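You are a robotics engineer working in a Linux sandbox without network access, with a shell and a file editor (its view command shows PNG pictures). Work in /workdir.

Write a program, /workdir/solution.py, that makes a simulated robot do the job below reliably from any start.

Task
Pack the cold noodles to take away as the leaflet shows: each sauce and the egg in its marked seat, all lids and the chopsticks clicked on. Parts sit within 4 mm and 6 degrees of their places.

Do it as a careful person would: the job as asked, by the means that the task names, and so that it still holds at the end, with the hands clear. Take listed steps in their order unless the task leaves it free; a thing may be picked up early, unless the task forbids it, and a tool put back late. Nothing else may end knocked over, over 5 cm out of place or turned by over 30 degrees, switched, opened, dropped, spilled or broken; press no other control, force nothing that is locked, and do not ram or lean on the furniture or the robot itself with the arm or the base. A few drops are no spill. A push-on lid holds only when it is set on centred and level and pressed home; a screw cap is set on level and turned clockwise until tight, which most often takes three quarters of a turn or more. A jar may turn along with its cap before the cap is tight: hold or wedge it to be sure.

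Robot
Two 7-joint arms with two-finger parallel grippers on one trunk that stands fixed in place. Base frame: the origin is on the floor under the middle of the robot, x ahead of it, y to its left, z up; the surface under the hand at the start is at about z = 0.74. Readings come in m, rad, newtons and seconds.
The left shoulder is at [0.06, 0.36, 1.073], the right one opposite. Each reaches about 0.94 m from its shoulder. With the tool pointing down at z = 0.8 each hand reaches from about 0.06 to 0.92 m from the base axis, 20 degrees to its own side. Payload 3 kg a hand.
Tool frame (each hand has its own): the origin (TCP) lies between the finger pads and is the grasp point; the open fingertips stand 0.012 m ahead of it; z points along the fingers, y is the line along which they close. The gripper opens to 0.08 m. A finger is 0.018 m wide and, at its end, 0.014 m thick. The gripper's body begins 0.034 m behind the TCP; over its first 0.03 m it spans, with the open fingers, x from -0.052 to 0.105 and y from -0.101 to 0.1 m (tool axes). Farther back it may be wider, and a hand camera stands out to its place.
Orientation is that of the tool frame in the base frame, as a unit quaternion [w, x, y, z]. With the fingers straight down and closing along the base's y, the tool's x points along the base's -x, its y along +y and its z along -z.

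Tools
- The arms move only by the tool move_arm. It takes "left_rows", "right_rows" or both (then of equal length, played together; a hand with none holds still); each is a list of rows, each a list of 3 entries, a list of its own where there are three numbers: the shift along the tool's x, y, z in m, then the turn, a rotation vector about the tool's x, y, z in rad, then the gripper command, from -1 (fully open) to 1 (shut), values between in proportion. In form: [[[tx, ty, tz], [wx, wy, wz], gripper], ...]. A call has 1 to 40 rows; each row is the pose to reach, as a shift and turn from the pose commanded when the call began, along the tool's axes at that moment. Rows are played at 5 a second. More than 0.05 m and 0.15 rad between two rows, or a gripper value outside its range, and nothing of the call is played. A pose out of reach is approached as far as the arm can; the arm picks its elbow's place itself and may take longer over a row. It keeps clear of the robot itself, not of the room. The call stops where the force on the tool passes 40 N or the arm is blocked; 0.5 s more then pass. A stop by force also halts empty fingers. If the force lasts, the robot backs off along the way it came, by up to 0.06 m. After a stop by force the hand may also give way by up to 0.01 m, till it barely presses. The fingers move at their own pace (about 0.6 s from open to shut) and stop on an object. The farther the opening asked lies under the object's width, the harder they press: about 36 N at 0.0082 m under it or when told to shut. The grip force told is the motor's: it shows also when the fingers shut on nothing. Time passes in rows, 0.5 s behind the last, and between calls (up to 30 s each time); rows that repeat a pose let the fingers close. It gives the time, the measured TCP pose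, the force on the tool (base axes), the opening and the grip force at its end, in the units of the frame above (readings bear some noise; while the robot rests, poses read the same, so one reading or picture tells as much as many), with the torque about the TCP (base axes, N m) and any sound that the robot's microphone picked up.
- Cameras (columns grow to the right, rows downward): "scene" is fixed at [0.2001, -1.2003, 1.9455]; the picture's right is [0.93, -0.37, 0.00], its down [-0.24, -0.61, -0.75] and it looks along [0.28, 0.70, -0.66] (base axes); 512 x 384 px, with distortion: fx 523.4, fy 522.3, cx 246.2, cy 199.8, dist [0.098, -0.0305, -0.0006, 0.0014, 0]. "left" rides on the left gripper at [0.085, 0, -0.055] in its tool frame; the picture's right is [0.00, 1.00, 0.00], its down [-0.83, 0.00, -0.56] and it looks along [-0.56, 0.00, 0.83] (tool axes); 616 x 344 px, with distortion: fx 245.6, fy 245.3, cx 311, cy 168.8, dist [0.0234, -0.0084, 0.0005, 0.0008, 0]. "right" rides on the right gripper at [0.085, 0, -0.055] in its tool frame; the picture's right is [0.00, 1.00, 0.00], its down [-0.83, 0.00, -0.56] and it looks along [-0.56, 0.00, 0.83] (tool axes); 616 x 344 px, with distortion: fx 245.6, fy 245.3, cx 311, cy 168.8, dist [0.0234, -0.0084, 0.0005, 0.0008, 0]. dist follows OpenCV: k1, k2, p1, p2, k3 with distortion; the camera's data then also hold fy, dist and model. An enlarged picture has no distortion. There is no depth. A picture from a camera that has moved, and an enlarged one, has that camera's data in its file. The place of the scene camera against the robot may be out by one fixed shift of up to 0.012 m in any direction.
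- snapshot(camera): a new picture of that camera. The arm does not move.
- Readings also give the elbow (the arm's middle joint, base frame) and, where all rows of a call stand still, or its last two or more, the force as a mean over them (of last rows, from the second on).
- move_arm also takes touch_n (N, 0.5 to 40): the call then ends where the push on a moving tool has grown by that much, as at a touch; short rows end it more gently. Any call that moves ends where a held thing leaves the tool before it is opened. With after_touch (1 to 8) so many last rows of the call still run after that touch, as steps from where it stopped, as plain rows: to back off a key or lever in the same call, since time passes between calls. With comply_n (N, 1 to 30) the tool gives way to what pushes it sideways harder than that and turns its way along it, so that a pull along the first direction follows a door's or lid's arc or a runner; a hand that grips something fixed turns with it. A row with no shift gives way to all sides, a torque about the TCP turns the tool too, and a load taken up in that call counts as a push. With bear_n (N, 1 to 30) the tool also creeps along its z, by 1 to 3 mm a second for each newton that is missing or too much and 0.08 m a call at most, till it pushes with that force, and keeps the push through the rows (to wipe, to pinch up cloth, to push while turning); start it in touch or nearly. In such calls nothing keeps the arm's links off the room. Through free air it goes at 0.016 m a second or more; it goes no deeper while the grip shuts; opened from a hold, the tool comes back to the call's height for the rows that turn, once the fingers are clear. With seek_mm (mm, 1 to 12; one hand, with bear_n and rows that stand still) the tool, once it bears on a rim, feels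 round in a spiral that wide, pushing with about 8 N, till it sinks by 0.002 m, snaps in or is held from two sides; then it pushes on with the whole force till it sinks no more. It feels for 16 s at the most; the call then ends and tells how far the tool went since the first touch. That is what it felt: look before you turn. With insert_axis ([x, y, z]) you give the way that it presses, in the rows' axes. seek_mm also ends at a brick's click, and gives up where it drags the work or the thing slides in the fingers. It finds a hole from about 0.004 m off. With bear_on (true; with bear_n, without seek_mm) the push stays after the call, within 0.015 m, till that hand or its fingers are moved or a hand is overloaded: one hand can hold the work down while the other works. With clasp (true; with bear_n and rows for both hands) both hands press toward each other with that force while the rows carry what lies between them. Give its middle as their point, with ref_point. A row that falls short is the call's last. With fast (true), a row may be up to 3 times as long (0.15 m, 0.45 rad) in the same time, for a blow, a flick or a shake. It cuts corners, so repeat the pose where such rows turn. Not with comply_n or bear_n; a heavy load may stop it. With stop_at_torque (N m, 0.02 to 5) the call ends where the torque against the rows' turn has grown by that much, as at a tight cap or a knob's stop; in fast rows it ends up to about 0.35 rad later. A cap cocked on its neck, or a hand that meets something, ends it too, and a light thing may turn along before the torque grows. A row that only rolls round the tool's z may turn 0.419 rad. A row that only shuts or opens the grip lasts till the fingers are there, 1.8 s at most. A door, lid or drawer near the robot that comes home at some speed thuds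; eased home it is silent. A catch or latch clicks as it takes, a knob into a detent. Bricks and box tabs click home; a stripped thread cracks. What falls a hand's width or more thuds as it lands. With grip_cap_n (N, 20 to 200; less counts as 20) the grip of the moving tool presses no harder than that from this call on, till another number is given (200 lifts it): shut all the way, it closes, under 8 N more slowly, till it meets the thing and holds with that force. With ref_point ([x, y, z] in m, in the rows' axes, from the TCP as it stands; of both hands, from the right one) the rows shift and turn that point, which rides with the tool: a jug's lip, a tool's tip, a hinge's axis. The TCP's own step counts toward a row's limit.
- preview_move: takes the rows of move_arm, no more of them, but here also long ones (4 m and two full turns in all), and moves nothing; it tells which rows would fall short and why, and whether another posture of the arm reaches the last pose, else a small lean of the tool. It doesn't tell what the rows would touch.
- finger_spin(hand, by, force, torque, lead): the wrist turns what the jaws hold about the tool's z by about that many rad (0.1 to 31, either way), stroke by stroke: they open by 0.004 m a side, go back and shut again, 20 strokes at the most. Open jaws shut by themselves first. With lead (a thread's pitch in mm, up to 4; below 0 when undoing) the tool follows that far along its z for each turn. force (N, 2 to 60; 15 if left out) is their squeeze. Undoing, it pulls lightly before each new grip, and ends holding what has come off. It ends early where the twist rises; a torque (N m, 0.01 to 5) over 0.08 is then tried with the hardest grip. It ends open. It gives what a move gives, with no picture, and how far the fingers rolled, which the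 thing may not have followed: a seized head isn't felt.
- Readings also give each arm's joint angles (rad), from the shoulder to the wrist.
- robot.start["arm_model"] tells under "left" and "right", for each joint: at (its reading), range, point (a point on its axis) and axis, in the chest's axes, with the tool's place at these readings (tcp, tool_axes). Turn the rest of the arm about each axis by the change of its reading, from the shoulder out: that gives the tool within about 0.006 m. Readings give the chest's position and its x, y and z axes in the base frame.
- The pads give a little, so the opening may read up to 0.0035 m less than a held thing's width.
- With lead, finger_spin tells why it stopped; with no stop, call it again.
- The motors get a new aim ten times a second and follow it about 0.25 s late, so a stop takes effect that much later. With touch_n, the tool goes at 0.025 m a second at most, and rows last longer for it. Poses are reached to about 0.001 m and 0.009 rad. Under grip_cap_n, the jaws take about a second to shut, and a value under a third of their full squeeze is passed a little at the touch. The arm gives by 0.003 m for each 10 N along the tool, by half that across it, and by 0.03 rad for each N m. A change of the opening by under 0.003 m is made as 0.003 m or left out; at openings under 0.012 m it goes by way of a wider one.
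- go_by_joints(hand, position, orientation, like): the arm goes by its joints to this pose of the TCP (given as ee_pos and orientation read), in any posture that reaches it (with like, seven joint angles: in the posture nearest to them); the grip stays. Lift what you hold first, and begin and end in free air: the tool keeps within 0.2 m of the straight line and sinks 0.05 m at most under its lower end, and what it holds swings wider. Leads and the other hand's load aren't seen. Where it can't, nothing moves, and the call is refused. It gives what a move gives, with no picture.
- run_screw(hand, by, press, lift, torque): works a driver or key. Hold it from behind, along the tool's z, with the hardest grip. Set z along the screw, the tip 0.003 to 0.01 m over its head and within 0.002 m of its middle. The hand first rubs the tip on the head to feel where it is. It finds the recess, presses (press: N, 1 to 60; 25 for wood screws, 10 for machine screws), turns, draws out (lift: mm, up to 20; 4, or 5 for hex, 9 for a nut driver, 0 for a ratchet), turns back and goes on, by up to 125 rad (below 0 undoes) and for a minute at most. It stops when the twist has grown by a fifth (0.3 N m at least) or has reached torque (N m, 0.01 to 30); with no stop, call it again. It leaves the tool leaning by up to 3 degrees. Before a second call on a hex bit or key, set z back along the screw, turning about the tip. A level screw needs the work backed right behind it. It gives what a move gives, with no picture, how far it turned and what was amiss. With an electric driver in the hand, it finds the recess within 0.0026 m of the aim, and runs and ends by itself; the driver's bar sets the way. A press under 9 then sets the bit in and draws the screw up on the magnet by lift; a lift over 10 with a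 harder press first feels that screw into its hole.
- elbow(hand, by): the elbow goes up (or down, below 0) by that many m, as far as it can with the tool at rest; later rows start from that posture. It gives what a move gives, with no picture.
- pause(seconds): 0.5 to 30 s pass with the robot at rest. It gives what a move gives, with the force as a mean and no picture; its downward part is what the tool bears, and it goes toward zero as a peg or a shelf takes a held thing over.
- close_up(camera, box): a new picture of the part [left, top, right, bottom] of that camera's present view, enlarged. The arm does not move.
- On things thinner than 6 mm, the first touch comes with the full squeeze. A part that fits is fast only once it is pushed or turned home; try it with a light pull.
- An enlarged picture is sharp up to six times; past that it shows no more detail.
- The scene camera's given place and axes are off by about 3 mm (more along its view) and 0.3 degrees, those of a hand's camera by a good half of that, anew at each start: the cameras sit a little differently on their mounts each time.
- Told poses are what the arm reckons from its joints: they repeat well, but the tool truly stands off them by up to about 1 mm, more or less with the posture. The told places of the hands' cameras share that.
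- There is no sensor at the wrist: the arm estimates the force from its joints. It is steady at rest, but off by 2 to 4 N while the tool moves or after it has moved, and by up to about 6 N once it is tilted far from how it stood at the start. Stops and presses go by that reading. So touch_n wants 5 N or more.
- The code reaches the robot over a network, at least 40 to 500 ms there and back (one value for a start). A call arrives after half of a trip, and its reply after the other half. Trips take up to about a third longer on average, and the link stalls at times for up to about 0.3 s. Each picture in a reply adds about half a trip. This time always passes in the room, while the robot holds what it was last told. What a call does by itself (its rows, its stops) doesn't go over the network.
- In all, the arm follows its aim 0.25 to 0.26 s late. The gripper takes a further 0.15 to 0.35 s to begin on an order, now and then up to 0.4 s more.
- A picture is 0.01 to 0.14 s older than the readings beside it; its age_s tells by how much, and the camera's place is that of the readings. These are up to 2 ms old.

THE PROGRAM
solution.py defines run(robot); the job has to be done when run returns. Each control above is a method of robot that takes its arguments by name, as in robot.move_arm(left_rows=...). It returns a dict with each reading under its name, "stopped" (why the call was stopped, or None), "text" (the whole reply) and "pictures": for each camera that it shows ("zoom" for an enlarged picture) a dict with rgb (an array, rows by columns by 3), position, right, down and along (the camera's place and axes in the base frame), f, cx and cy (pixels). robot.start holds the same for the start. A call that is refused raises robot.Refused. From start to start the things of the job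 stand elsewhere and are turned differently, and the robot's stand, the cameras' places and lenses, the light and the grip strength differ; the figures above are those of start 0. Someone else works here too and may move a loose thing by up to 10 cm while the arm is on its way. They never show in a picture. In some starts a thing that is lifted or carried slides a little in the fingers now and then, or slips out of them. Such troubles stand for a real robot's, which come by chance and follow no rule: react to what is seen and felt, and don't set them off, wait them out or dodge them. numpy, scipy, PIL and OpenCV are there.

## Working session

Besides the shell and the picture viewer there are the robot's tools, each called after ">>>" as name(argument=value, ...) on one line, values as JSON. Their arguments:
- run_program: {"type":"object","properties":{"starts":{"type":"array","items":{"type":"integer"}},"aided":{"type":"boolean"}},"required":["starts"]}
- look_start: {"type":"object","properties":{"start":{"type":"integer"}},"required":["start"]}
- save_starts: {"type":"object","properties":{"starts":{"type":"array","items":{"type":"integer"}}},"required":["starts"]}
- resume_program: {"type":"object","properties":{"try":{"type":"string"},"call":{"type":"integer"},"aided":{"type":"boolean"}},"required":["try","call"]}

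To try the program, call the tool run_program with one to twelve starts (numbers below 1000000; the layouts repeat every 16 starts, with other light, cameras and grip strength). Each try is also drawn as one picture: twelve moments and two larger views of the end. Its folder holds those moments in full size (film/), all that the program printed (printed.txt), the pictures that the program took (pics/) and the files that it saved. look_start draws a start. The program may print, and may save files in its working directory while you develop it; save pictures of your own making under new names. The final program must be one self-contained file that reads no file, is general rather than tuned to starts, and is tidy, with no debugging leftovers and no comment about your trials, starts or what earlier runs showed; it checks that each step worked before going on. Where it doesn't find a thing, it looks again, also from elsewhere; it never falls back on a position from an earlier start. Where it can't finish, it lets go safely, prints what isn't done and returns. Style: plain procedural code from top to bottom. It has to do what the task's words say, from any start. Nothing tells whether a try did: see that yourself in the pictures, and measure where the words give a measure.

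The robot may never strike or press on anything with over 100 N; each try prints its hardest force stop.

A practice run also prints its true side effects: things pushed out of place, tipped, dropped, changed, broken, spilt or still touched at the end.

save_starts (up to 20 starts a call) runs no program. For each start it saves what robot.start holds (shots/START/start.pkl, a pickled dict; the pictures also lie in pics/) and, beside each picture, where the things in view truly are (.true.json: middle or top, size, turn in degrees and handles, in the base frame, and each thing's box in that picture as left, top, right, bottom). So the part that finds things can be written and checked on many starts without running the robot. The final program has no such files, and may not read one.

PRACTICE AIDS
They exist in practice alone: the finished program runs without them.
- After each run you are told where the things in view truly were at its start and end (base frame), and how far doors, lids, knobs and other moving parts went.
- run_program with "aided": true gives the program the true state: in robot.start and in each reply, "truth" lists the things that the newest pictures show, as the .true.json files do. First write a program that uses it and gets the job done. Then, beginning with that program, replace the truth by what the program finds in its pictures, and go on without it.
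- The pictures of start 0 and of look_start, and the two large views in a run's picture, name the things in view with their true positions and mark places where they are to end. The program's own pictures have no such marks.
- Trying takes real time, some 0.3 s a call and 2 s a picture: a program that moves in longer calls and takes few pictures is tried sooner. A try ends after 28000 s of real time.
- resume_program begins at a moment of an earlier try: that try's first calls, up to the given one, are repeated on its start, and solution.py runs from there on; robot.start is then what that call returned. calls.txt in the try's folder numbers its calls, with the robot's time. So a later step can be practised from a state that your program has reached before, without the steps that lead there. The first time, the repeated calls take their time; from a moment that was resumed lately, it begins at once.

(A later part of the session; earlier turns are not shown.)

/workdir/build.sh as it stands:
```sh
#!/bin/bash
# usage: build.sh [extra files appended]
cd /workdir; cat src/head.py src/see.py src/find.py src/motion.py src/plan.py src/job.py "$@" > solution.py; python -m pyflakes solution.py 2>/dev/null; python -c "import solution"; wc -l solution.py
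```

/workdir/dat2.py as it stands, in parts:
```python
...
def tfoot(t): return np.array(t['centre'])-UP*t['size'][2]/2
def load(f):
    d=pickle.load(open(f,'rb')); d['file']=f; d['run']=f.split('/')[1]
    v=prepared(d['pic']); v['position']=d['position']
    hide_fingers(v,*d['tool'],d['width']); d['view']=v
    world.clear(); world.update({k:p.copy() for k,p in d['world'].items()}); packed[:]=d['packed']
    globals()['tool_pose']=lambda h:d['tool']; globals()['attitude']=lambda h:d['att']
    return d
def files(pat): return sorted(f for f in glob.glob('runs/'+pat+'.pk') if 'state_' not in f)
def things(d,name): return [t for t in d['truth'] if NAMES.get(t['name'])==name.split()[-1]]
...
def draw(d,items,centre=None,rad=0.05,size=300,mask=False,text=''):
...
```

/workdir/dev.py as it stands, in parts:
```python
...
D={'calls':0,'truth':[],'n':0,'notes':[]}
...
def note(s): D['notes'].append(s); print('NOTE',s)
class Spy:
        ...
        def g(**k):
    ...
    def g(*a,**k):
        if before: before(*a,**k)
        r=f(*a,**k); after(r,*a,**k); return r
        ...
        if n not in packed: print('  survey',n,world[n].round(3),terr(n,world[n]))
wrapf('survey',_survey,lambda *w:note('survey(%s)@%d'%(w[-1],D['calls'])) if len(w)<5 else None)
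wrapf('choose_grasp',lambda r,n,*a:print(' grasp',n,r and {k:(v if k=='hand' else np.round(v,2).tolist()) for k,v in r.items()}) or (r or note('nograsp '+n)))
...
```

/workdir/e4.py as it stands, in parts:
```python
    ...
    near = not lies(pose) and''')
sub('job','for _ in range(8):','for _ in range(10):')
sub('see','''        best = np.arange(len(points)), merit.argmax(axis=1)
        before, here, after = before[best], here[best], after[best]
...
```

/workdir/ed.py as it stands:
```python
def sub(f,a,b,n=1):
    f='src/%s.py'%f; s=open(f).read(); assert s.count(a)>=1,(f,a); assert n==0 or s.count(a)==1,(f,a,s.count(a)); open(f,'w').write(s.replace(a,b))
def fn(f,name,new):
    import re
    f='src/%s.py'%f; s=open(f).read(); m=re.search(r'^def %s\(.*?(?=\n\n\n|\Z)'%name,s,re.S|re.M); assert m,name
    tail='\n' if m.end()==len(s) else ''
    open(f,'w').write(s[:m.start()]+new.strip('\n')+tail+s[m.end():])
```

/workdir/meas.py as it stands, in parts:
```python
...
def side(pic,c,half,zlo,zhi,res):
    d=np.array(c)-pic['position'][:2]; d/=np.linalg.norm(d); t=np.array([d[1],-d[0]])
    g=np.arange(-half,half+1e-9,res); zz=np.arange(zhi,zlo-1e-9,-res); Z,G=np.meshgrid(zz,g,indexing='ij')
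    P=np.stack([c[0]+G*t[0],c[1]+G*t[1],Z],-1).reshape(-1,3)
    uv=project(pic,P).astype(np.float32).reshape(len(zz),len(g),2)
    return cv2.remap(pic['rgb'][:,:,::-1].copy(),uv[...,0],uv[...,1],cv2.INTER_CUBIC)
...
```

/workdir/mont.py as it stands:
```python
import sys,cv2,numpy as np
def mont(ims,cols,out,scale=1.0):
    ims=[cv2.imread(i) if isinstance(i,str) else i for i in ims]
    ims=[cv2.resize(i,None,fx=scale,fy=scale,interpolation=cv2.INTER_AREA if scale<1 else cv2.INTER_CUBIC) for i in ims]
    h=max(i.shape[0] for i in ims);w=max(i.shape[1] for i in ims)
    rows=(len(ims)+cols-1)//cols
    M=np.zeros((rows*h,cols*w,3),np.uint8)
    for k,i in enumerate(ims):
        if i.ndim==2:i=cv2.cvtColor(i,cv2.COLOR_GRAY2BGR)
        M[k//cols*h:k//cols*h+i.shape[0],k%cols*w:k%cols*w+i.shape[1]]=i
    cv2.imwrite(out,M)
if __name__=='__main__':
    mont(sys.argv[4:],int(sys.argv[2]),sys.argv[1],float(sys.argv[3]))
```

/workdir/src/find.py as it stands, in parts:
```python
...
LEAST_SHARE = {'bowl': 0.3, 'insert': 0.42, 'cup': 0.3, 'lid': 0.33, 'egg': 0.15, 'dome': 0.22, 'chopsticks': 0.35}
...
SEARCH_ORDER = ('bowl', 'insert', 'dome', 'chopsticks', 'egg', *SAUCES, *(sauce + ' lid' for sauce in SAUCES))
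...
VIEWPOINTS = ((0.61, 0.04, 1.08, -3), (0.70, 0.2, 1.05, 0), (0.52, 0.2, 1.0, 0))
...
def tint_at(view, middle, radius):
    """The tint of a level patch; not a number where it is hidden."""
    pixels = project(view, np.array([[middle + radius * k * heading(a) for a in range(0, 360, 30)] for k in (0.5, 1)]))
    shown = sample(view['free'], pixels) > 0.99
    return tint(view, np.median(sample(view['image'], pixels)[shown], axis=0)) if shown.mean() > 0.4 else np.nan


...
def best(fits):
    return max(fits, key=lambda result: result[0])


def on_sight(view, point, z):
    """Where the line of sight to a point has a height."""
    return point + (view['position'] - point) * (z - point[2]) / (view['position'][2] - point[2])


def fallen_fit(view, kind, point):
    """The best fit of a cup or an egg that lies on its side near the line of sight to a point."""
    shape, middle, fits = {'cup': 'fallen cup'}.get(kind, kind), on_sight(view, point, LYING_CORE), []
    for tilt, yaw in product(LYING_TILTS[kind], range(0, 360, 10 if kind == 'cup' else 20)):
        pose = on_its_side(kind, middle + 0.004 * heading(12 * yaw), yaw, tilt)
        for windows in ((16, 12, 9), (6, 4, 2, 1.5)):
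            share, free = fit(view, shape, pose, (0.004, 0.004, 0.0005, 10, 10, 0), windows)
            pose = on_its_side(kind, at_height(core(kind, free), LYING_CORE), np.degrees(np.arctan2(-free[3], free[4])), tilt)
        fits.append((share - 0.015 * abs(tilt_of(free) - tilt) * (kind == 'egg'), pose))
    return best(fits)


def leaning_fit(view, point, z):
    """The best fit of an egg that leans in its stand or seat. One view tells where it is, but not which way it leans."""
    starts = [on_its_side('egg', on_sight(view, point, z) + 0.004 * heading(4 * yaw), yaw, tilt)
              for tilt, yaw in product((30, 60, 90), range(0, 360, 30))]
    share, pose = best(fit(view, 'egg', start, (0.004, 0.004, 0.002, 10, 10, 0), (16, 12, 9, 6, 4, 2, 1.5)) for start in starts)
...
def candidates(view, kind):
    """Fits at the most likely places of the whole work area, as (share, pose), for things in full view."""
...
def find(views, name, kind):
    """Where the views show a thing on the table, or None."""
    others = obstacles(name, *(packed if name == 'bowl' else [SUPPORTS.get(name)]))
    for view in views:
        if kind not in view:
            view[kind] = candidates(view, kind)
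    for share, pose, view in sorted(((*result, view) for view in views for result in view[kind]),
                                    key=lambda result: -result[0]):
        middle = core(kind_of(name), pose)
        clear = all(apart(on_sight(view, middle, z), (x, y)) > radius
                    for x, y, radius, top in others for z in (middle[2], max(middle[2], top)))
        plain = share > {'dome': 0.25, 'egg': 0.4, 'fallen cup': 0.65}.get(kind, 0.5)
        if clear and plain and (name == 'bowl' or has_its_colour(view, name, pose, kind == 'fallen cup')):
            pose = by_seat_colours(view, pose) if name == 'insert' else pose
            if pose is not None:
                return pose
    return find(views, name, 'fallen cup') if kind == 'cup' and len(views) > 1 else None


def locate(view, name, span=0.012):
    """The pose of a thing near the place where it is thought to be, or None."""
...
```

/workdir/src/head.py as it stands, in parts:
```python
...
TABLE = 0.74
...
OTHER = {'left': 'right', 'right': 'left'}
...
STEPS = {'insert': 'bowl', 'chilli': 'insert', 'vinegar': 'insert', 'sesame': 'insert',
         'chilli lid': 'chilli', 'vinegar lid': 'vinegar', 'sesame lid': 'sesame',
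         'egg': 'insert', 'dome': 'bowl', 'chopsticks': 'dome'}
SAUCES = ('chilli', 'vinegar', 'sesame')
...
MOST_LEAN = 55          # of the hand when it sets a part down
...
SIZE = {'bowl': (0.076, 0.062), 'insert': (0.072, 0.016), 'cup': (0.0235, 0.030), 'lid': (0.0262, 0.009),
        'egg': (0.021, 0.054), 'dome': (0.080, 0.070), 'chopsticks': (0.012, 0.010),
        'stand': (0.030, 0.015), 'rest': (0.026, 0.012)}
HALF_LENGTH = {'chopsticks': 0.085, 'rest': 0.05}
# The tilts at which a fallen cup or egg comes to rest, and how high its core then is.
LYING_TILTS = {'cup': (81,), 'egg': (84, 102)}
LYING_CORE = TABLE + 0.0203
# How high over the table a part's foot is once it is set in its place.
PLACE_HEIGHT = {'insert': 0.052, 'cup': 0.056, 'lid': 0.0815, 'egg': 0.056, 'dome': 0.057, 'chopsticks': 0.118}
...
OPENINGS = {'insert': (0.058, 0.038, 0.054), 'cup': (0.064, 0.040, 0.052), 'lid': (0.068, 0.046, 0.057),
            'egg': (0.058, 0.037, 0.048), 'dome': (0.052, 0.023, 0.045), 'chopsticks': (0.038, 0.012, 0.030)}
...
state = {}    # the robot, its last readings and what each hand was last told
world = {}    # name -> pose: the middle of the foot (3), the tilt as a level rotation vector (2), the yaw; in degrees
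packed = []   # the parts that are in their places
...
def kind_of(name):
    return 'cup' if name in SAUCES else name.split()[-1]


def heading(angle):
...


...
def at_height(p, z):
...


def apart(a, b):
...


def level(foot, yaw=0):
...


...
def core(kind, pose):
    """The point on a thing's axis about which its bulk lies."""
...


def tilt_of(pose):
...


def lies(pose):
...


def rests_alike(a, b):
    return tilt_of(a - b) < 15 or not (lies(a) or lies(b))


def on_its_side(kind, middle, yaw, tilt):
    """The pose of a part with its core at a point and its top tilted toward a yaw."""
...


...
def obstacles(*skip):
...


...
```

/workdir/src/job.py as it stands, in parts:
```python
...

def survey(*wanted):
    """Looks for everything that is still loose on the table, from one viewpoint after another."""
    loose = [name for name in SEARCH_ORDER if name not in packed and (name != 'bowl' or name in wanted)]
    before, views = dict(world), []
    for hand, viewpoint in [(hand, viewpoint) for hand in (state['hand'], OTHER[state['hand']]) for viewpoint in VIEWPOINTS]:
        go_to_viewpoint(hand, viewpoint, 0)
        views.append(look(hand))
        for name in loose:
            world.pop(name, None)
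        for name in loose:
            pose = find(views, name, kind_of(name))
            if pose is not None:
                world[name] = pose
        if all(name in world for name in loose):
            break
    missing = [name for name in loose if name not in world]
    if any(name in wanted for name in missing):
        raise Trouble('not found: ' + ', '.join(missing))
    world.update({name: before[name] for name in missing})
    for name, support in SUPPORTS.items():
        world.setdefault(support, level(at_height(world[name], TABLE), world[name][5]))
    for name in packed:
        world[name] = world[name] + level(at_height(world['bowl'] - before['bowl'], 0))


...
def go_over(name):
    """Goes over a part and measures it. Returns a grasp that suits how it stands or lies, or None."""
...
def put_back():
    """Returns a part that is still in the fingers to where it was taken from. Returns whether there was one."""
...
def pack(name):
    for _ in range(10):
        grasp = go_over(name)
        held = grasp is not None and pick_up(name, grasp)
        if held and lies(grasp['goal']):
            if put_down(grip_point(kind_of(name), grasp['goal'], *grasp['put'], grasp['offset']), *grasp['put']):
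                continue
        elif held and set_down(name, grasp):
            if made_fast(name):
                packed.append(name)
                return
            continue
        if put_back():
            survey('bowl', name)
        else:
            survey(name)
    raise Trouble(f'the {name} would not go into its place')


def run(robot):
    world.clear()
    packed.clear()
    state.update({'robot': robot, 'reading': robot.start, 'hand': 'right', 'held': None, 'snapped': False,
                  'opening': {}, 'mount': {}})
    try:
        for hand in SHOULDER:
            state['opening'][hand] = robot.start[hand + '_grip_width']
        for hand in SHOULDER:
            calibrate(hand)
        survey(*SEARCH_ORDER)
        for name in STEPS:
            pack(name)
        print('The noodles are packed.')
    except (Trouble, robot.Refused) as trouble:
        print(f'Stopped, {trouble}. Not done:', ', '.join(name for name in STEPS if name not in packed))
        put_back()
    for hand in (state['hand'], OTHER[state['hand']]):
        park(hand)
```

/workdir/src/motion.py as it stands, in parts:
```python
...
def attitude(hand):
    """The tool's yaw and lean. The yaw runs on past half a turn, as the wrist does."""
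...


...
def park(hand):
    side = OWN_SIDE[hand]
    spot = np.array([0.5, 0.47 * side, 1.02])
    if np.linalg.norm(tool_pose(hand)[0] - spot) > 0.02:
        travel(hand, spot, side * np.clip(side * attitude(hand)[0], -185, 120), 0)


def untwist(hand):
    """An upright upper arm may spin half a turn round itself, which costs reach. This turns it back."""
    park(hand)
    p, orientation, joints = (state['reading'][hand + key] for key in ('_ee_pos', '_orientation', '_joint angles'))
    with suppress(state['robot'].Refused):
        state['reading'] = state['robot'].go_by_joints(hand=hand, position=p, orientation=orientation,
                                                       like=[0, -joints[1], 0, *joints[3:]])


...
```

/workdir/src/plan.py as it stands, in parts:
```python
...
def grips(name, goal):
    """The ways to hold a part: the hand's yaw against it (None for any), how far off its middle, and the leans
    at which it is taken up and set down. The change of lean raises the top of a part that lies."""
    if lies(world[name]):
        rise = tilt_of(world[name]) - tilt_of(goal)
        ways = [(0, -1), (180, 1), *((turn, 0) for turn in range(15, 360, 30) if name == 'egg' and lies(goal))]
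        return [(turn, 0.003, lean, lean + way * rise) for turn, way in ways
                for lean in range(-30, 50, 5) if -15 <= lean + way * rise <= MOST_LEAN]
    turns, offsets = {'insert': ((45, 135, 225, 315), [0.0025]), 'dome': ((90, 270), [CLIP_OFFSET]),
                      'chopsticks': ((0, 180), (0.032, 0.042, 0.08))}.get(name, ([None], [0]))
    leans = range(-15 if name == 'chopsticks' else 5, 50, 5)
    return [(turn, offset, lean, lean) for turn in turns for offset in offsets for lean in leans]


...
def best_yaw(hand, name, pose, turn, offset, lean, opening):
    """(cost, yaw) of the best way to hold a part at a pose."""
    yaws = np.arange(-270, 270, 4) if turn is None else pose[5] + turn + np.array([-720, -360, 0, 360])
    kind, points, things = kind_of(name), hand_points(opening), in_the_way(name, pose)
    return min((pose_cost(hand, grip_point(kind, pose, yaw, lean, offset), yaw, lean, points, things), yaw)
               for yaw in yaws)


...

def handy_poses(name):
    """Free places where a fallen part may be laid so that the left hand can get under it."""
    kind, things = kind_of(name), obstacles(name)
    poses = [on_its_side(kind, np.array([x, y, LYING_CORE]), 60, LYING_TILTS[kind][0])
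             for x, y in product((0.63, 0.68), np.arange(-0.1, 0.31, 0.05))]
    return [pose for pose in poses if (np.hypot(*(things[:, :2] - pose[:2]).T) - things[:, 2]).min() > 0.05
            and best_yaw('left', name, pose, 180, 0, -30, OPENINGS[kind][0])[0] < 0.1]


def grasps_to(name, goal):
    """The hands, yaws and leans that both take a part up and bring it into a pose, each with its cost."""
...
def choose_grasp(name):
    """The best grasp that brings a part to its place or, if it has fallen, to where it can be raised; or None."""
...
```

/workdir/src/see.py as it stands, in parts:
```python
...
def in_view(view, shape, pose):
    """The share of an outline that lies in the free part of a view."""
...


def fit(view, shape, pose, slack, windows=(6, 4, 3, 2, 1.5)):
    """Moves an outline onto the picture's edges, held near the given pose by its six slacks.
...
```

```bash
cd /workdir; sed -n '/=== PACK vinegar/,$p' runs/045_start160/log.txt | cut -c1-220 | head -30; sed -n '/=== PACK chopsticks/,$p' runs/045_start157/log.txt | cut -c1-220 | head -40; grep -h -A1 'NOTE flip' runs/045_*/log.txt | grep joints; cat dat2.py
```

```text
=== PACK vinegar call 42
 grasp vinegar {'cost': 0.38, 'hand': 'right', 'wide': 0.06, 'offset': 0, 'goal': [0.78, 0.02, 0.8, 0.0, 0.0, 0.0], 'take': [134, 25], 'put': [-90, 25]}
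 look 10 go_over right call 46 t 102.7
  locate vinegar [ 0.6943 -0.2926  0.74    0.      0.      0.    ] err [0.3 0.4 0. ] dyaw 0.0 tilt 0/0
  go_over vinegar True call 46
   move True call 47 off [0.2 0.3 1. ] [-0.1  0.2] F [-1.3, 0.9, 0.1]
 look 11 pick_up right call 48 t 105.2
  locate vinegar [ 0.6941 -0.2927  0.74    0.      0.      0.    ] err [0.1 0.3 0. ] dyaw 0.0 tilt 0/0
   move True call 49 off [0.1 0.  0.1] [ 0.  -0.1] F [-1.6, 0.2, -0.4]
   fingers 0.0400 0.0444 16.5
  pick_up vinegar True call 50
   >> call 52 116.9 stopped in row 15 (right hand): the held thing left the tool; the commanded pose is now the measured one
NOTE slip@52
   move False call 52 off [-12.4 -40.8  -0. ] [36.2  0.1] F [-2.3, -2.1, -0.1]
   move False call 52 off [ -63.9 -173.1   -0. ] [148.2  -0.1] F [-2.3, -2.1, -0.1]
  set_down vinegar False call 52
NOTE set_down(vinegar)@52
NOTE survey(vinegar)@52
 look 12 survey right call 55 t 122.5
 look 13 survey right call 57 t 129.1
 look 14 survey right call 59 t 154.1
 look 15 survey left call 62 t 175.5
 look 16 survey left call 64 t 188.1
 look 17 survey left call 66 t 198.5
Stopped, not found: vinegar. Not done: vinegar, sesame, chilli lid, vinegar lid, sesame lid, egg, dome, chopsticks
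ins0.0 chi1.3 !!vin353.1 dz-56 t180 !!ses182.8 dz-56 !!lid248.1 dz-81 !!lid117.7 dz-81 !!lid135.6 dz-81 !!egg134.9 dz-52 !!dom278.2 dz-57 y5 !!cho371.3 dz-102 y-20
=== PACK chopsticks call 199
 grasp chopsticks {'cost': 1.95, 'hand': 'left', 'wide': 0.04, 'offset': 0.03, 'goal': [0.79, 0.03, 0.86, 0.0, 0.0, 89.87], 'take': [-121.46, -5.0], 'put': [-90.13, -5.0]}
 look 36 go_over left call 203 t 410.6
  locate chopsticks [ 0.6175  0.0461  0.752   0.0423 -0.0201 58.5833] err [0.5 0.1 0. ] dyaw -0.4 tilt 0/0
  go_over chopsticks True call 203
   move True call 204 off [-0.5 -0.2  0.4] [-0.1 -0.3] F [3.9, -0.6, 0.3]
 look 37 pick_up left call 205 t 414.5
  locate chopsticks [ 0.6173  0.0455  0.7521 -0.08    0.0371 58.4717] err [ 0.3 -0.5  0.1] dyaw -0.5 tilt 0/0
   move True call 206 off [ 0.5 -0.4 -0.1] [-0.1  0.1] F [0.5, 1.2, -0.2]
   fingers 0.0120 0.0187 33.3
  pick_up chopsticks True call 207
 look 38 set_down left call 210 t 424.7
  in_fingers chopsticks change [ 0.4 -1.7  0.1 -0.1  0.  -0.6] err [-0.2 -1.4  0.7] dyaw -0.4 tilt 0/0 w 0.0187 32.8
  locate dome [ 0.7888  0.0338  0.7969  0.      0.     89.8673] err [ 0.8 -0.2 -0.1] dyaw 0.9 tilt 0/0
   move True call 213 off [-0.6 -0.1  3.4] [-0.1  0.4] F [-0.7, -0.5, 3.2]
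   fingers 0.0300 0.0296 0.0
  set_down chopsticks True call 215
 press chopsticks ['left', np.float64(-180.13265026975918), 5]
   fingers 0.0400 0.0397 0.1
   move True call 218 off [0.2 0.3 0.4] [-0.1 -0.2] F [0.9, -0.7, -0.6]
   push [0.7876 0.0339 0.8838] [0.9, 0.0, 0.7] False
   push [0.7874 0.0339 0.883 ] [-0.9, 0.8, 4.8] False
   push [0.7875 0.0336 0.8824] [-2.4, 0.7, 7.1] False
   >> call 222 447.8 heard: snap
   push [0.7876 0.0336 0.8785] [0.7, -2.1, 6.8] True
  press_home chopsticks True call 223
 look 39 sits_in_place left call 224 t 449.8
  locate dome [ 0.7889  0.0338  0.7967  0.      0.     89.8674] err [ 0.9 -0.2 -0.3] dyaw 0.9 tilt 0/0
  locate chopsticks [ 0.7882  0.0336  0.8548  0.0396 -0.013  90.3768] err [ 0.2 -0.4 -1.2] dyaw 0.4 tilt 0/4
  sits chopsticks True [-0.7 -0.3 -3.2  0.  -0.   0.5]
The noodles are packed.
ins2.8 chi0.4 vin1.0 ses1.0 lid1.0 lid0.0 lid0.0 egg2.3 dom0.0 !!cho0.0 dz2 t4
   joints [-2.06  0.7   1.91  2.41 -0.73  1.12 -2.93] [0.5009, -0.4708, 1.0181] from [-0.08  1.06  1.    1.17 -0.86  1.24 -3.09  0.73  0.02  0.95]
   joints [-2.06  0.68  1.91  2.4  -0.72  1.13 -2.93] [0.5014, -0.4709, 1.0194] from [ 0.04  1.12  0.96  0.98 -0.86  1.3  -3.06  0.75  0.03  0.95]
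   joints [-2.19  0.52  2.    2.43 -0.56  1.01 -3.06] [0.5015, -0.4709, 1.0178] from [ 0.22  1.15  0.67  0.94 -0.9   0.64 -2.72  0.81  0.11  0.95]
   joints [-1.58 -0.96  1.8   1.86  1.38  1.22  1.49] [0.623, -0.0237, 0.9496] from [-1.52 -0.61  1.65  2.14  0.55  1.17 -0.92  0.56 -0.25  0.99]
import pickle,glob,os,sys,numpy as np,cv2
exec(''.join(open('src/%s.py'%n).read() for n in ('head','see','find','motion','plan','job')))
from mont import mont
np.set_printoptions(suppress=True,linewidth=200,precision=4)
NAMES={'takeaway bowl':'bowl','sauce insert':'insert','chilli oil cup':'chilli','vinegar cup':'vinegar','sesame paste cup':'sesame','tea egg':'egg','dome lid':'dome','chopstick pack':'chopsticks','cup lid':'lid','egg stand':'stand','chopstick rest':'rest'}
def tfoot(t): return np.array(t['centre'])-UP*t['size'][2]/2
def load(f):
    d=pickle.load(open(f,'rb')); d['file']=f; d['run']=f.split('/')[1]
    v=prepared(d['pic']); v['position']=d['position']
    hide_fingers(v,*d['tool'],d['width']); d['view']=v
    world.clear(); world.update({k:p.copy() for k,p in d['world'].items()}); packed[:]=d['packed']
    globals()['tool_pose']=lambda h:d['tool']; globals()['attitude']=lambda h:d['att']
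    return d
def files(pat): return sorted(f for f in glob.glob('runs/'+pat+'.pk') if 'state_' not in f)
def things(d,name): return [t for t in d['truth'] if NAMES.get(t['name'])==name.split()[-1]]
def tpose(t): return np.array([*tfoot(t),0,0,t['yaw']])
def nearest(d,name,p=None):
    c=things(d,name); p=world[name] if p is None else p
    return min(c,key=lambda t:np.linalg.norm(tfoot(t)-p[:3])) if c else None
def draw(d,items,centre=None,rad=0.05,size=300,mask=False,text=''):
    v=d['view']; im=v['rgb'][:,:,::-1].copy()
    if mask: im[v['free']<.5]//=2
    if centre is None: x0,y0,k,W,H=0,0,1.0,616,344
    else:
        c=project(v,np.array(centre)); r=v['f']*rad/((centre-v['position'])@v['along']); k=size/2/r; x0,y0=c-r; W=H=size
    im=cv2.warpAffine(im,np.array([[k,0,-x0*k],[0,k,-y0*k]]),(W,H),flags=cv2.INTER_CUBIC)
    im=np.clip(im*(110/max(40,im.mean())),0,255).astype(np.uint8)
    for kind,pose,col in items:
        T=turned(pose); o=outline_seen(v,kind,pose)
        for p in (project(v,pose[:3]+T.apply(o[:,:3]))-[x0,y0])*k: cv2.circle(im,(int(round(p[0]*4)),int(round(p[1]*4))),3,col,-1,cv2.LINE_AA,2)
    cv2.putText(im,d['run'][9:]+' '+os.path.basename(d['file'])[:9]+' '+text,(2,12),0,0.4,(0,255,255),1)
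    return im
```

```bash
cd /workdir; cat > k80.py <<'E'
from dat2 import *
import dat2
ims=[]
for f in files('042_start143/01[2-4]*')+files('045_start160/01[2-7]*'):
    d=load(f); t=things(d,'vinegar')
    if not t: continue
    t=t[0]; c=np.array(t['centre'])
    pose=on_its_side('cup',at_height(c,TABLE+0.0165),0,180)
    sh,p=fit(d['view'],'fallen cup',pose,(0.004,0.004,0.0005,0,0,0))
    print(f,t['tilt'],round(sh,2),((core('cup',p)-core('cup',pose))*1000).round(1),tint_at(d['view'],core('cup',p),0.015).round(2))
    ims.append(draw(d,[],c,0.045,240)); ims.append(draw(d,[('fallen cup',p,(0,255,0))],c,0.045,240))
cv2.imwrite('m.png',mont(ims,6))
E
cat mont.py; python k80.py
```

```text
import sys,cv2,numpy as np
def mont(ims,cols,out,scale=1.0):
    ims=[cv2.imread(i) if isinstance(i,str) else i for i in ims]
    ims=[cv2.resize(i,None,fx=scale,fy=scale,interpolation=cv2.INTER_AREA if scale<1 else cv2.INTER_CUBIC) for i in ims]
    h=max(i.shape[0] for i in ims);w=max(i.shape[1] for i in ims)
    rows=(len(ims)+cols-1)//cols
    M=np.zeros((rows*h,cols*w,3),np.uint8)
    for k,i in enumerate(ims):
        if i.ndim==2:i=cv2.cvtColor(i,cv2.COLOR_GRAY2BGR)
        M[k//cols*h:k//cols*h+i.shape[0],k%cols*w:k%cols*w+i.shape[1]]=i
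    cv2.imwrite(out,M)
if __name__=='__main__':
    mont(sys.argv[4:],int(sys.argv[2]),sys.argv[1],float(sys.argv[3]))
runs/042_start143/012_survey.pk 180 0.78 [-2.3  1.  -0. ] [-0.2   0.42 -0.13]
runs/042_start143/013_go_over.pk 180 0.59 [0.  1.3 0. ] [-0.2   0.4  -0.17]
runs/042_start143/014_survey.pk 180 0.82 [-2.7  0.8 -0.1] [-0.2   0.42 -0.13]
runs/045_start160/012_survey.pk 180 0.75 [-0.4 -1.7  0. ] [-0.22  0.47 -0.1 ]
runs/045_start160/013_survey.pk 180 0.75 [ 0.4 -1.2  0. ] [-0.22  0.45 -0.11]
runs/045_start160/014_survey.pk 180 0.75 [-1.  -1.5 -0. ] [-0.21  0.39 -0.11]
runs/045_start160/015_survey.pk 180 0.72 [-1.1 -1.8  0. ] [-0.2   0.43 -0.13]Traceback (most recent call last):
  File "/workdir/k80.py", line 10, in <module>
    print(f,t['tilt'],round(sh,2),((core('cup',p)-core('cup',pose))*1000).round(1),tint_at(d['view'],core('cup',p),0.015).round(2))
                                                                                   ^^^^^^^^^^^^^^^^^^^^^^^^^^^^^^^^^^^^^^^^^^^^
AttributeError: 'float' object has no attribute 'round'
```

```bash
cd /workdir; sed -i "s/tint_at(d\['view'\],core('cup',p),0.015).round(2)/np.round(tint_at(d['view'],core('cup',p),0.015),2)/; s/cv2.imwrite('m.png',mont(ims,6))/mont(ims,6,'m.png')/" k80.py; python k80.py | tail -3
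```

```text
runs/045_start160/015_survey.pk 180 0.72 [-1.1 -1.8  0. ] [-0.2   0.43 -0.13]
runs/045_start160/016_survey.pk 180 0.0 [0. 0. 0.] nan
runs/045_start160/017_survey.pk 180 0.41 [-1.8 -0.8 -0. ] nan
```

View /workdir/m.png

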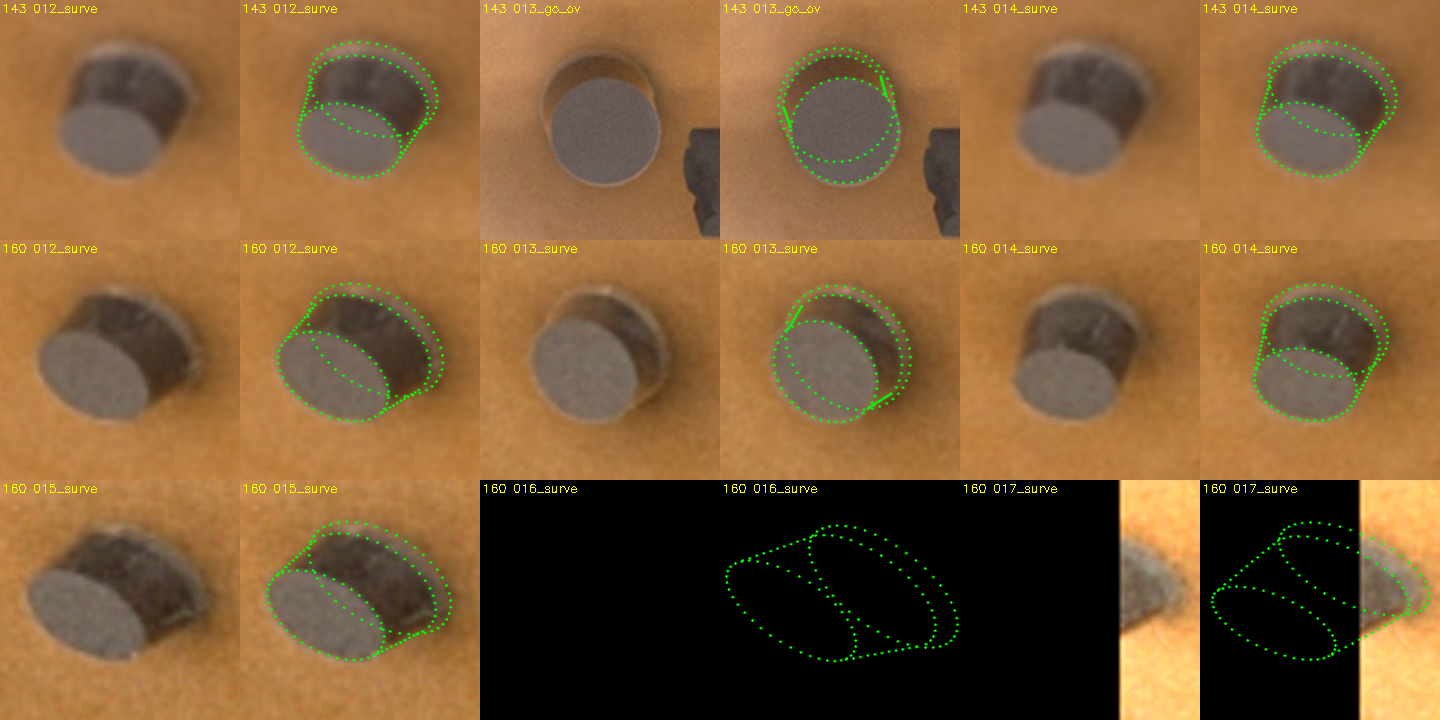

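```bash
cd /workdir; python - <<'E'
from ed import *
sub('head','''# The tilts at which a fallen cup or egg comes to rest, and how high its core then is.
LYING_TILTS = {'cup': (81,), 'egg': (84, 102)}
LYING_CORE = TABLE + 0.0203
''','''# The tilts at which a fallen cup or egg comes to rest, and how high its core is when it lies on its side.
LYING_TILTS = {'cup': (81, 179), 'egg': (84, 102)}
LYING_CORE = TABLE + 0.0203
''')
sub('head','''def rests_alike(a, b):''','''def upside_down(pose):
    return tilt_of(pose) > 150


def rests_alike(a, b):''')
fn('find','fallen_fit','''
def fallen_fit(view, kind, point):
    """The best fit of a cup or an egg that has fallen over near the line of sight to a point."""
    shape, fits = {'cup': 'fallen cup'}.get(kind, kind), []
    for tilt in LYING_TILTS[kind]:
        on_side = tilt < 150
        z = LYING_CORE if on_side else TABLE + 0.55 * SIZE[kind][1]
        for yaw in range(0, 360, 10 if kind == 'cup' and on_side else 20):
            pose = on_its_side(kind, on_sight(view, point, z) + 0.004 * heading(12 * yaw), yaw, tilt)
            for windows in ((16, 12, 9), (6, 4, 2, 1.5)):
                share, free = fit(view, shape, pose, (0.004, 0.004, 0.0005, 10 * on_side, 10 * on_side, 0), windows)
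                toward = np.degrees(np.arctan2(-free[3], free[4])) * on_side
                pose = on_its_side(kind, at_height(core(kind, free), z), toward, tilt)
            fits.append((share - 0.015 * abs(tilt_of(free) - tilt) * (kind == 'egg'), pose))
    return best(fits)
''')
sub('plan','''        return [(turn, 0.003, lean, lean + way * rise) for turn, way in ways
                for lean in range(-30, 50, 5) if -15 <= lean + way * rise <= MOST_LEAN]''','''        offset, least = -0.009 if upside_down(world[name]) else 0.003, -30 if lies(goal) else -15
        return [(turn, offset, lean, lean + way * rise) for turn, way in ways
                for lean in range(-30, 50, 5) if least <= lean + way * rise <= MOST_LEAN]''')
sub('plan','''    yaws = np.arange(-270, 270, 4) if turn is None else pose[5] + turn + np.array([-720, -360, 0, 360])
''','''    any_yaw = turn is None or upside_down(pose)
    yaws = np.arange(-270, 270, 4) if any_yaw else pose[5] + turn + np.array([-720, -360, 0, 360])
''')
sub('plan','''    kind, things = kind_of(name), obstacles(name)
    poses = [on_its_side(kind, np.array([x, y, LYING_CORE]), 60, LYING_TILTS[kind][0])''','''    kind, things = kind_of(name), obstacles(name)
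    tilt = tilt_of(world[name]) - 75 if upside_down(world[name]) else LYING_TILTS[kind][0]
    poses = [on_its_side(kind, np.array([x, y, LYING_CORE]), 60, tilt)''')
sub('motion',"np.clip(side * attitude(hand)[0], -185, 120)","np.clip(side * attitude(hand)[0], -150, 90)")
sub('motion',"like=[0, -joints[1], 0, *joints[3:]]","like=[0, 0, 0, *joints[3:]]")
E
cat > k81.py <<'E'
from dat2 import *
import time
for run,pat in (('042_start143','01[2-4]*'),('045_start160','01[2-7]*')):
    views=[]
    for f in files(run+'/'+pat):
        d=load(f); t=things(d,'vinegar'); v=d['view']
        if not t: continue
        c=np.array(t[0]['centre']); t0=time.time()
        if d['tag']=='survey':
            if 'vinegar' in world and not views: W=dict(world)
            views.append(v); r=find([v],'vinegar','cup'); r2=find([v,v],'vinegar','cup')
            print(f,r,r2, [(round(s,2),round(tilt_of(p))) for s,p in v['cup'] if apart(p,c)<0.03],[(round(s,2),round(tilt_of(p)),round(apart(core('cup',p),c),3)) for s,p in v.get('fallen cup',[])],round(time.time()-t0,1))
        else:
            r=locate(v,'vinegar'); print(f,r,None if r is None else core('cup',r)-c,round(time.time()-t0,1))
    world.clear(); world.update(W); world['vinegar']=on_its_side('cup',at_height(c,TABLE+.0165),0,179); t0=time.time(); print(choose_grasp('vinegar'),time.time()-t0)
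E
python k81.py
```

```text
runs/042_start143/012_survey.pk [ 0.8407 -0.2255  0.74    0.      0.      0.    ] [ 0.8407 -0.2255  0.74    0.      0.      0.    ] [(np.float64(0.35), 0), (np.float64(0.58), 0), (np.float64(0.47), 0)] [] 0.1
runs/042_start143/013_go_over.pk None None 0.8
runs/042_start143/014_survey.pk [ 0.84   -0.2254  0.74    0.      0.      0.    ] [ 0.84   -0.2254  0.74    0.      0.      0.    ] [(np.float64(0.3), 0), (np.float64(0.56), 0)] [] 0.1
None 0.003522634506225586
runs/045_start160/012_survey.pk None [  0.7175  -0.3279   0.77     0.     179.       0.    ] [(np.float64(0.33), 0), (np.float64(0.44), 0), (np.float64(0.44), 0)] [(np.float64(0.59), 81, np.float64(0.221)), (np.float64(0.76), 81, np.float64(0.368)), (np.float64(0.68), 81, np.float64(0.425)), (np.float64(0.47), 81, np.float64(0.438)), (np.float64(0.65), 81, np.float64(0.364)), (np.float64(0.78), 179, np.float64(0.002)), (np.float64(0.64), 81, np.float64(0.428)), (np.float64(0.78), 179, np.float64(0.002)), (np.float64(0.44), 81, np.float64(0.003))] 7.5
runs/045_start160/013_survey.pk None [  0.7182  -0.3273   0.77     0.     179.       0.    ] [(np.float64(0.33), 0), (np.float64(0.37), 0)] [(np.float64(0.45), 81, np.float64(0.225)), (np.float64(0.44), 81, np.float64(0.469)), (np.float64(0.55), 81, np.float64(0.371)), (np.float64(0.55), 81, np.float64(0.452)), (np.float64(0.54), 81, np.float64(0.397)), (np.float64(0.77), 179, np.float64(0.001)), (np.float64(0.54), 81, np.float64(0.439)), (np.float64(0.55), 81, np.float64(0.396)), (np.float64(0.43), 81, np.float64(0.443)), (np.float64(0.76), 179, np.float64(0.001)), (np.float64(0.52), 81, np.float64(0.435))] 9.4
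runs/045_start160/014_survey.pk None [  0.7168  -0.3276   0.77     0.     179.       0.    ] [(np.float64(0.33), 0), (np.float64(0.47), 0)] [(np.float64(0.66), 81, np.float64(0.22)), (np.float64(0.55), 81, np.float64(0.452)), (np.float64(0.55), 81, np.float64(0.48)), (np.float64(0.58), 81, np.float64(0.451)), (np.float64(0.77), 179, np.float64(0.002)), (np.float64(0.58), 81, np.float64(0.456)), (np.float64(0.77), 179, np.float64(0.002)), (np.float64(0.47), 81, np.float64(0.482)), (np.float64(0.56), 81, np.float64(0.443)), (np.float64(0.56), 81, np.float64(0.427))] 8.3
runs/045_start160/015_survey.pk None [  0.7168  -0.3278   0.77     0.     179.       0.    ] [(np.float64(0.28), 0), (np.float64(0.37), 0)] [(np.float64(0.6), 81, np.float64(0.218)), (np.float64(0.69), 81, np.float64(0.356)), (np.float64(0.68), 81, np.float64(0.411)), (np.float64(0.47), 81, np.float64(0.419)), (np.float64(0.73), 81, np.float64(0.356)), (np.float64(0.72), 179, np.float64(0.002)), (np.float64(0.36), 81, np.float64(0.014)), (np.float64(0.55), 81, np.float64(0.414)), (np.float64(0.58), 81, np.float64(0.413)), (np.float64(0.47), 81, np.float64(0.415))] 8.2
runs/045_start160/016_survey.pk None None [] [(np.float64(0.52), 81, np.float64(0.21)), (np.float64(0.61), 81, np.float64(0.326)), (np.float64(0.58), 81, np.float64(0.394)), (np.float64(0.46), 81, np.float64(0.407)), (np.float64(0.6), 81, np.float64(0.326)), (np.float64(0.54), 81, np.float64(0.39)), (np.float64(0.41), 81, np.float64(0.407)), (np.float64(0.58), 81, np.float64(0.394)), (np.float64(0.58), 81, np.float64(0.388))] 7.4
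runs/045_start160/017_survey.pk None None [] [(np.float64(0.65), 81, np.float64(0.233)), (np.float64(0.62), 81, np.float64(0.335)), (np.float64(0.57), 81, np.float64(0.386)), (np.float64(0.56), 81, np.float64(0.41)), (np.float64(0.57), 81, np.float64(0.347)), (np.float64(0.57), 81, np.float64(0.391)), (np.float64(0.53), 81, np.float64(0.425)), (np.float64(0.58), 81, np.float64(0.396)), (np.float64(0.39), 81, np.float64(0.702))] 7.5
{'cost': np.float64(2.010803220440751), 'hand': 'right', 'wide': 0.066, 'offset': -0.009, 'goal': array([  0.6235,   0.2387,   0.7636, -90.0666,  52.    ,  60.    ]), 'take': (np.int64(118), 45), 'put': (np.float64(60.0), np.float64(-30.0))} 0.4947941303253174
```

```bash
cd /workdir; cat > k82.py <<'E'
from dat2 import *
import time
d=load(files('042_start143/012*')[0])
world['vinegar']=on_its_side('cup',np.array([.857,-.235,TABLE+.0165]),0,179)
things_=obstacles('vinegar')
for x,y in product((0.63, 0.68), np.arange(-0.1, 0.36, 0.05)):
    pose=on_its_side('cup',np.array([x,y,LYING_CORE]),60,81); p2=on_its_side('cup',np.array([x,y,LYING_CORE]),60,104)
    cl=(np.hypot(*(things_[:, :2] - pose[:2]).T) - things_[:, 2]).min()
    if cl>0.04: print(x,round(y,2),round(cl,3),best_yaw('left','vinegar',pose,180,0,-30,.064),best_yaw('left','vinegar',p2,180,0,-30,.064))
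S=[]
for f in files('04[025]_*/001_survey'):
    d=load(f); v=d['view']; C=candidates(v,'cup')
    for n in SAUCES:
        t=things(d,n)
        if t: S.append(max([s for s,p in C if apart(p,t[0]['centre'])<0.01],default=0))
print(np.sort(S).round(2))
E
python k82.py
```

```text
0.63 0.2 0.044 (np.float64(0.03304630362310535), np.float64(-120.0)) (np.float64(0.045660921710035565), np.float64(-120.0))
0.63 0.25 0.091 (np.float64(1.5039099185149842), np.float64(-120.0)) (np.float64(1.4739868196748038), np.float64(-120.0))
0.63 0.3 0.12 (inf, np.float64(-480.0)) (inf, np.float64(-480.0))
0.63 0.35 0.129 (np.float64(0.043964455956295646), np.float64(-120.0)) (np.float64(0.05030659117442983), np.float64(-120.0))
0.68 0.2 0.044 (inf, np.float64(-480.0)) (inf, np.float64(-480.0))
0.68 0.25 0.074 (inf, np.float64(-480.0)) (inf, np.float64(-480.0))
0.68 0.3 0.07 (inf, np.float64(-480.0)) (inf, np.float64(-480.0))
0.68 0.35 0.081 (inf, np.float64(-480.0)) (inf, np.float64(-480.0))
[0.53 0.56 0.58 0.58 0.6  0.7  0.79 0.79 0.79 0.79 0.79 0.81 0.84 0.84 0.84 0.84 0.84 0.84 0.84 0.84 0.84 0.84 0.84 0.86 0.86 0.86 0.86 0.86 0.86 0.86 0.91 0.91 0.91 0.91 0.91 0.91 0.93 0.93 0.93
 0.93 0.93 0.93 0.95 0.95 0.95 0.95 0.95 0.95 0.95 0.95 0.95 0.98 0.98 0.98 0.98 0.98 0.98 0.98 0.98 0.98 0.98 0.98 0.98 0.98 0.98 0.98 0.98 0.98 0.98 1.   1.   1.   1.   1.   1.   1.   1.   1.
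 1.   1.   1.   1.   1.   1.   1.   1.   1.   1.   1.   1.   1.   1.   1.   1.   1.   1.   1.   1.   1.   1.   1.   1.   1.   1.   1.   1.   1.   1.  ]
```

```bash
cd /workdir; cat > k83.py <<'E'
from dat2 import *
R=[]
def up(v,p): 
    return best(fit(v,'cup',p+level([x,y,0]),(0.004,0.004,0.0005,0,0,0)) for x,y in ((0,0),))[0], fit(v,'fallen cup',p,(0.004,0.004,0.0005,0,0,0))[0]
for f in files('04[025]_*/001_survey')+files('042_start143/01[246]*')+files('045_start160/01[2-5]*'):
    d=load(f); v=d['view']; C=candidates(v,'cup')
    for n in SAUCES:
        t=things(d,n)
        if t:
            c=[(s,p) for s,p in C if apart(p,t[0]['centre'])<0.03]
            if c and best(c)[0]<0.83:
                s,p=best(c); s2,p2=fallen_fit(v,'cup',core('cup',p)); print(f[5:21],n,t[0]['tilt'],round(s,2),np.round(up(v,p),2),round(s2,2),round(tilt_of(p2)))
E
python k83.py
```

```text
040_start115/001 vinegar 0 0.58 [0.66 0.52] 0.67 81
042_start140/001 vinegar 0 0.6 [0.66 0.57] 0.65 179
042_start146/001 vinegar 0 0.56 [0.66 0.75] 0.59 81
042_start148/001 vinegar 0 0.79 [0.55 0.56] 0.71 81
042_start149/001 vinegar 0 0.79 [0.5  0.62] 0.61 81
042_start151/001 vinegar 0 0.81 [0.53 0.6 ] 0.73 81
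045_start153/001 vinegar 0 0.79 [0.55 0.62] 0.62 81
045_start154/001 vinegar 0 0.53 [0.64 0.51] 0.65 81
045_start155/001 vinegar 0 0.79 [0.55 0.64] 0.71 81
045_start156/001 vinegar 0 0.7 [0.65 0.55] 0.64 81
045_start161/001 vinegar 0 0.79 [0.59 0.71] 0.71 81
045_start163/001 vinegar 0 0.58 [0.62 0.53] 0.65 81
042_start143/012 vinegar 180 0.58 [0.19 0.43] 0.8 179
042_start143/014 vinegar 180 0.56 [0.2  0.43] 0.83 179
042_start143/016 vinegar 180 0.53 [0.17 0.42] 0.8 179
045_start160/012 vinegar 180 0.44 [0.22 0.33] 0.78 179
045_start160/013 vinegar 180 0.37 [0.26 0.63] 0.76 179
045_start160/014 chilli 0 0.56 [0.31 0.5 ] 0.59 81
045_start160/014 vinegar 180 0.47 [0.14 0.32] 0.77 179
045_start160/015 chilli 0 0.35 [0.3 0.5] 0.58 81
045_start160/015 vinegar 180 0.37 [0.18 0.26] 0.36 81
```

```bash
cd /workdir; cat > k84.py <<'E'
from dat2 import *
R=[]
for f in files('0[34]*_*/*_survey'):
    d=load(f); v=d['view']
    for n in SAUCES:
        t=things(d,n)
        if t and t[0]['centre'][2]<0.77 and t[0]['tilt']<5:
            p=level(tfoot(t[0]))
            if in_view(v,'sauce',p)<0.9: continue
            s,p=fit(v,'sauce',p,(0.004,0.004,0,0,0,0))
            if s>0.5: R.append((round(fit(v,'cup',p,(0.004,0.004,0.0005,0,0,0))[0],2),round(s,2),n,f[5:22]))
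R.sort(); print(len(R)); [print(*r) for r in R[:25]]
E
python k84.py
```

```text
575
0.38 1.0 chilli 045_start156/004_
0.41 1.0 chilli 041_start127/001_
0.44 1.0 sesame 045_start156/004_
0.46 1.0 chilli 041_start122/004_
0.46 1.0 chilli 045_start156/003_
0.46 1.0 sesame 036_start68/024_s
0.47 0.74 vinegar 045_start156/003_
0.47 1.0 chilli 036_start64/008_s
0.47 1.0 sesame 036_start68/022_s
0.47 1.0 sesame 042_start145/002_
0.48 1.0 chilli 045_start163/001_
0.49 0.84 vinegar 041_start122/004_
0.49 0.91 sesame 041_start127/001_
0.49 0.95 sesame 045_start163/001_
0.49 1.0 chilli 036_start64/001_s
0.49 1.0 chilli 042_start147/003_
0.49 1.0 sesame 036_start68/023_s
0.49 1.0 sesame 045_start160/015_
0.49 1.0 sesame 045_start162/004_
0.5 0.81 vinegar 041_start127/001_
0.5 0.95 sesame 037_start85/001_s
0.5 1.0 sesame 036_start68/025_s
0.5 1.0 sesame 036_start72/010_s
0.5 1.0 sesame 037_start86/022_s
0.5 1.0 sesame 038_start104/013_
```

```bash
cd /workdir; python - <<'E'
from ed import *
sub('find','''        plain = share > {'dome': 0.25, 'egg': 0.4, 'fallen cup': 0.65}.get(kind, 0.5)
''','''        plain = share > {'dome': 0.25, 'egg': 0.4, 'fallen cup': 0.65}.get(kind, 0.5)
        if plain and kind == 'cup':    # the base of one that is upside down shows a like circle
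            plain = fit(view, kind, pose, (0.004, 0.004, 0.0005, 0, 0, 0))[0] > LEAST_SHARE[kind]
''')
fn('plan','handy_poses','''
def handy_poses(name):
    """Free places where a fallen part may be laid so that the left hand can get under it."""
    kind, things = kind_of(name), obstacles(name)
    tilt = tilt_of(world[name]) - 75 if upside_down(world[name]) else LYING_TILTS[kind][0]
    poses = [on_its_side(kind, np.array([x, y, LYING_CORE]), yaw, tilt)
             for x, y, yaw in product((0.63, 0.68), np.arange(-0.1, 0.41, 0.05), (60, 90, 120))]
    return [pose for pose in poses if (np.hypot(*(things[:, :2] - pose[:2]).T) - things[:, 2]).min() > 0.045
            and best_yaw('left', name, pose, 180, 0, -30, OPENINGS[kind][0])[0] < 0.1]
''')
sub('job','''def survey(*wanted):
    """Looks for everything that is still loose on the table, from one viewpoint after another."""''','''def survey(wanted, first=0):
    """Looks for everything that is still loose on the table, from one viewpoint after another."""''')
sub('job','''    for hand, viewpoint in [(hand, viewpoint) for hand in (state['hand'], OTHER[state['hand']]) for viewpoint in VIEWPOINTS]:
''','''    for hand, viewpoint in product((state['hand'], OTHER[state['hand']]), np.roll(VIEWPOINTS, -first, axis=0)):
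''')
sub('job','''    for _ in range(10):
        grasp = go_over(name)''','''    for attempt in range(10):
        grasp = go_over(name)''')
sub('job','''        if put_back():
            survey('bowl', name)
        else:
            survey(name)
''','''        survey(['bowl', name] if put_back() else [name], attempt)
''')
sub('job',"survey(*SEARCH_ORDER)","survey(SEARCH_ORDER)")
s=open('dev.py').read()
s=s.replace("lambda *w:note('survey(%s)@%d'%(w[-1],D['calls'])) if len(w)<5 else None","lambda w,*a:note('survey(%s)@%d'%(w[-1],D['calls'])) if len(w)<5 else None")
open('dev.py','w').write(s)
E
cat > k85.py <<'E'
from dat2 import *
import time
rng=np.random.default_rng(0)
for f in files('04[25]_*/001_survey')[::1][:16]:
    run=f.split('/')[1]; out=[]
    for sf in sorted(glob.glob('runs/%s/state_*.pk'%run))[1:4]:
        s=pickle.load(open(sf,'rb')); world.clear(); world.update(s['world']); packed[:]=s['packed']; n=list(STEPS)[len(packed)]
        for _ in range(50):
            p=at_height(world[n]+level([*rng.normal(0,0.05,2),0]),TABLE+.0165); o=obstacles(n)
            if (np.hypot(*(o[:,:2]-p[:2]).T)-o[:,2]).min()>0.024: break
        world[n]=on_its_side('cup',p,0,179); t0=time.time(); g=choose_grasp(n)
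        if g is None: out.append('NONE %s %d'%(p.round(2),len(handy_poses(n)))); continue
        world[n]=on_its_side('cup',core('cup',g['goal']),g['goal'][5],81); g2=choose_grasp(n)
        out.append('%s%.1f %s y%d>%s %.0fs'%(g['hand'][0],g['cost'],g['goal'][:2].round(2),g['goal'][5],'NONE' if g2 is None else '%s%.1f%s'%(g2['hand'][0],g2['cost'],'L'*int(lies(g2['goal']))),time.time()-t0))
    print(run[-3:],' | '.join(out))
E
python k85.py
```

```text
140 r1.8 [0.63 0.24] y90>l1.3 1s | r1.0 [0.63 0.24] y90>l1.6 1s | r1.0 [0.63 0.24] y90>l1.6 1s
141 r1.2 [0.63 0.24] y90>l1.3 2s | r0.8 [0.63 0.24] y90>l2.8 1s | r15.3 [0.62 0.29] y60>l1.2 2s
142 r0.8 [0.63 0.24] y90>l1.3 1s | r0.8 [0.63 0.24] y90>l1.6 1s | l0.9 [0.63 0.39] y90>l1.6 2s
143 r1.2 [0.63 0.24] y90>l1.3 1s | r0.9 [0.63 0.24] y90>l2.2 1s
144 r0.9 [0.63 0.24] y90>l1.2 2s | r0.8 [0.63 0.24] y90>l1.6 2s | r5.4 [0.62 0.24] y60>l1.6 3s
145 r0.9 [0.63 0.24] y90>l1.3 1s | r2.2 [0.63 0.24] y90>l1.7 2s | r0.9 [0.63 0.24] y90>l1.6 3s
146 r1.0 [0.63 0.24] y90>l1.3 2s | r0.8 [0.63 0.24] y90>l2.3 2s | r0.8 [0.63 0.24] y90>l1.6 2s
147 r0.9 [0.63 0.24] y90>l1.3 2s | r0.8 [0.63 0.24] y90>l3.1 2s | r0.8 [0.63 0.24] y90>l1.4 2s
148 r1.0 [0.63 0.24] y90>l1.3 2s | r1.0 [0.63 0.24] y90>l2.7 2s | r3.5 [0.62 0.24] y60>l1.3 2s
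149 r0.9 [0.63 0.24] y90>l1.3 2s | r0.8 [0.63 0.24] y90>l1.5 2s | l1.1 [0.63 0.39] y90>l1.6 3s
150 l1.7 [0.64 0.39] y120>l1.3 2s | r0.9 [0.63 0.24] y90>l1.6 2s | r0.8 [0.63 0.24] y90>l1.6 2s
151 r2.5 [0.63 0.24] y90>l1.3 2s | r0.8 [0.63 0.24] y90>l2.5 3s | r0.8 [0.63 0.24] y90>l1.6 3s
152 r1.0 [0.63 0.24] y90>l1.2 3s | r0.8 [0.63 0.24] y90>l1.8 3s | r2.8 [0.62 0.24] y60>l1.6 4s
153 r1.0 [0.63 0.24] y90>l1.3 3s | r0.9 [0.63 0.24] y90>l1.7 2s | l0.9 [0.63 0.39] y90>l1.6 3s
154 r1.0 [0.63 0.24] y90>l1.2 2s | r1.0 [0.63 0.24] y90>l1.9 2s | r2.2 [0.63 0.24] y90>l1.6 3s
155 l1.4 [0.63 0.39] y90>l1.3 2s | r0.8 [0.63 0.24] y90>l1.6 2s | l1.1 [0.63 0.39] y90>l1.6 2s
```

```bash
cd /workdir; ./build.sh dev.py
```

```text
1184 solution.py
```

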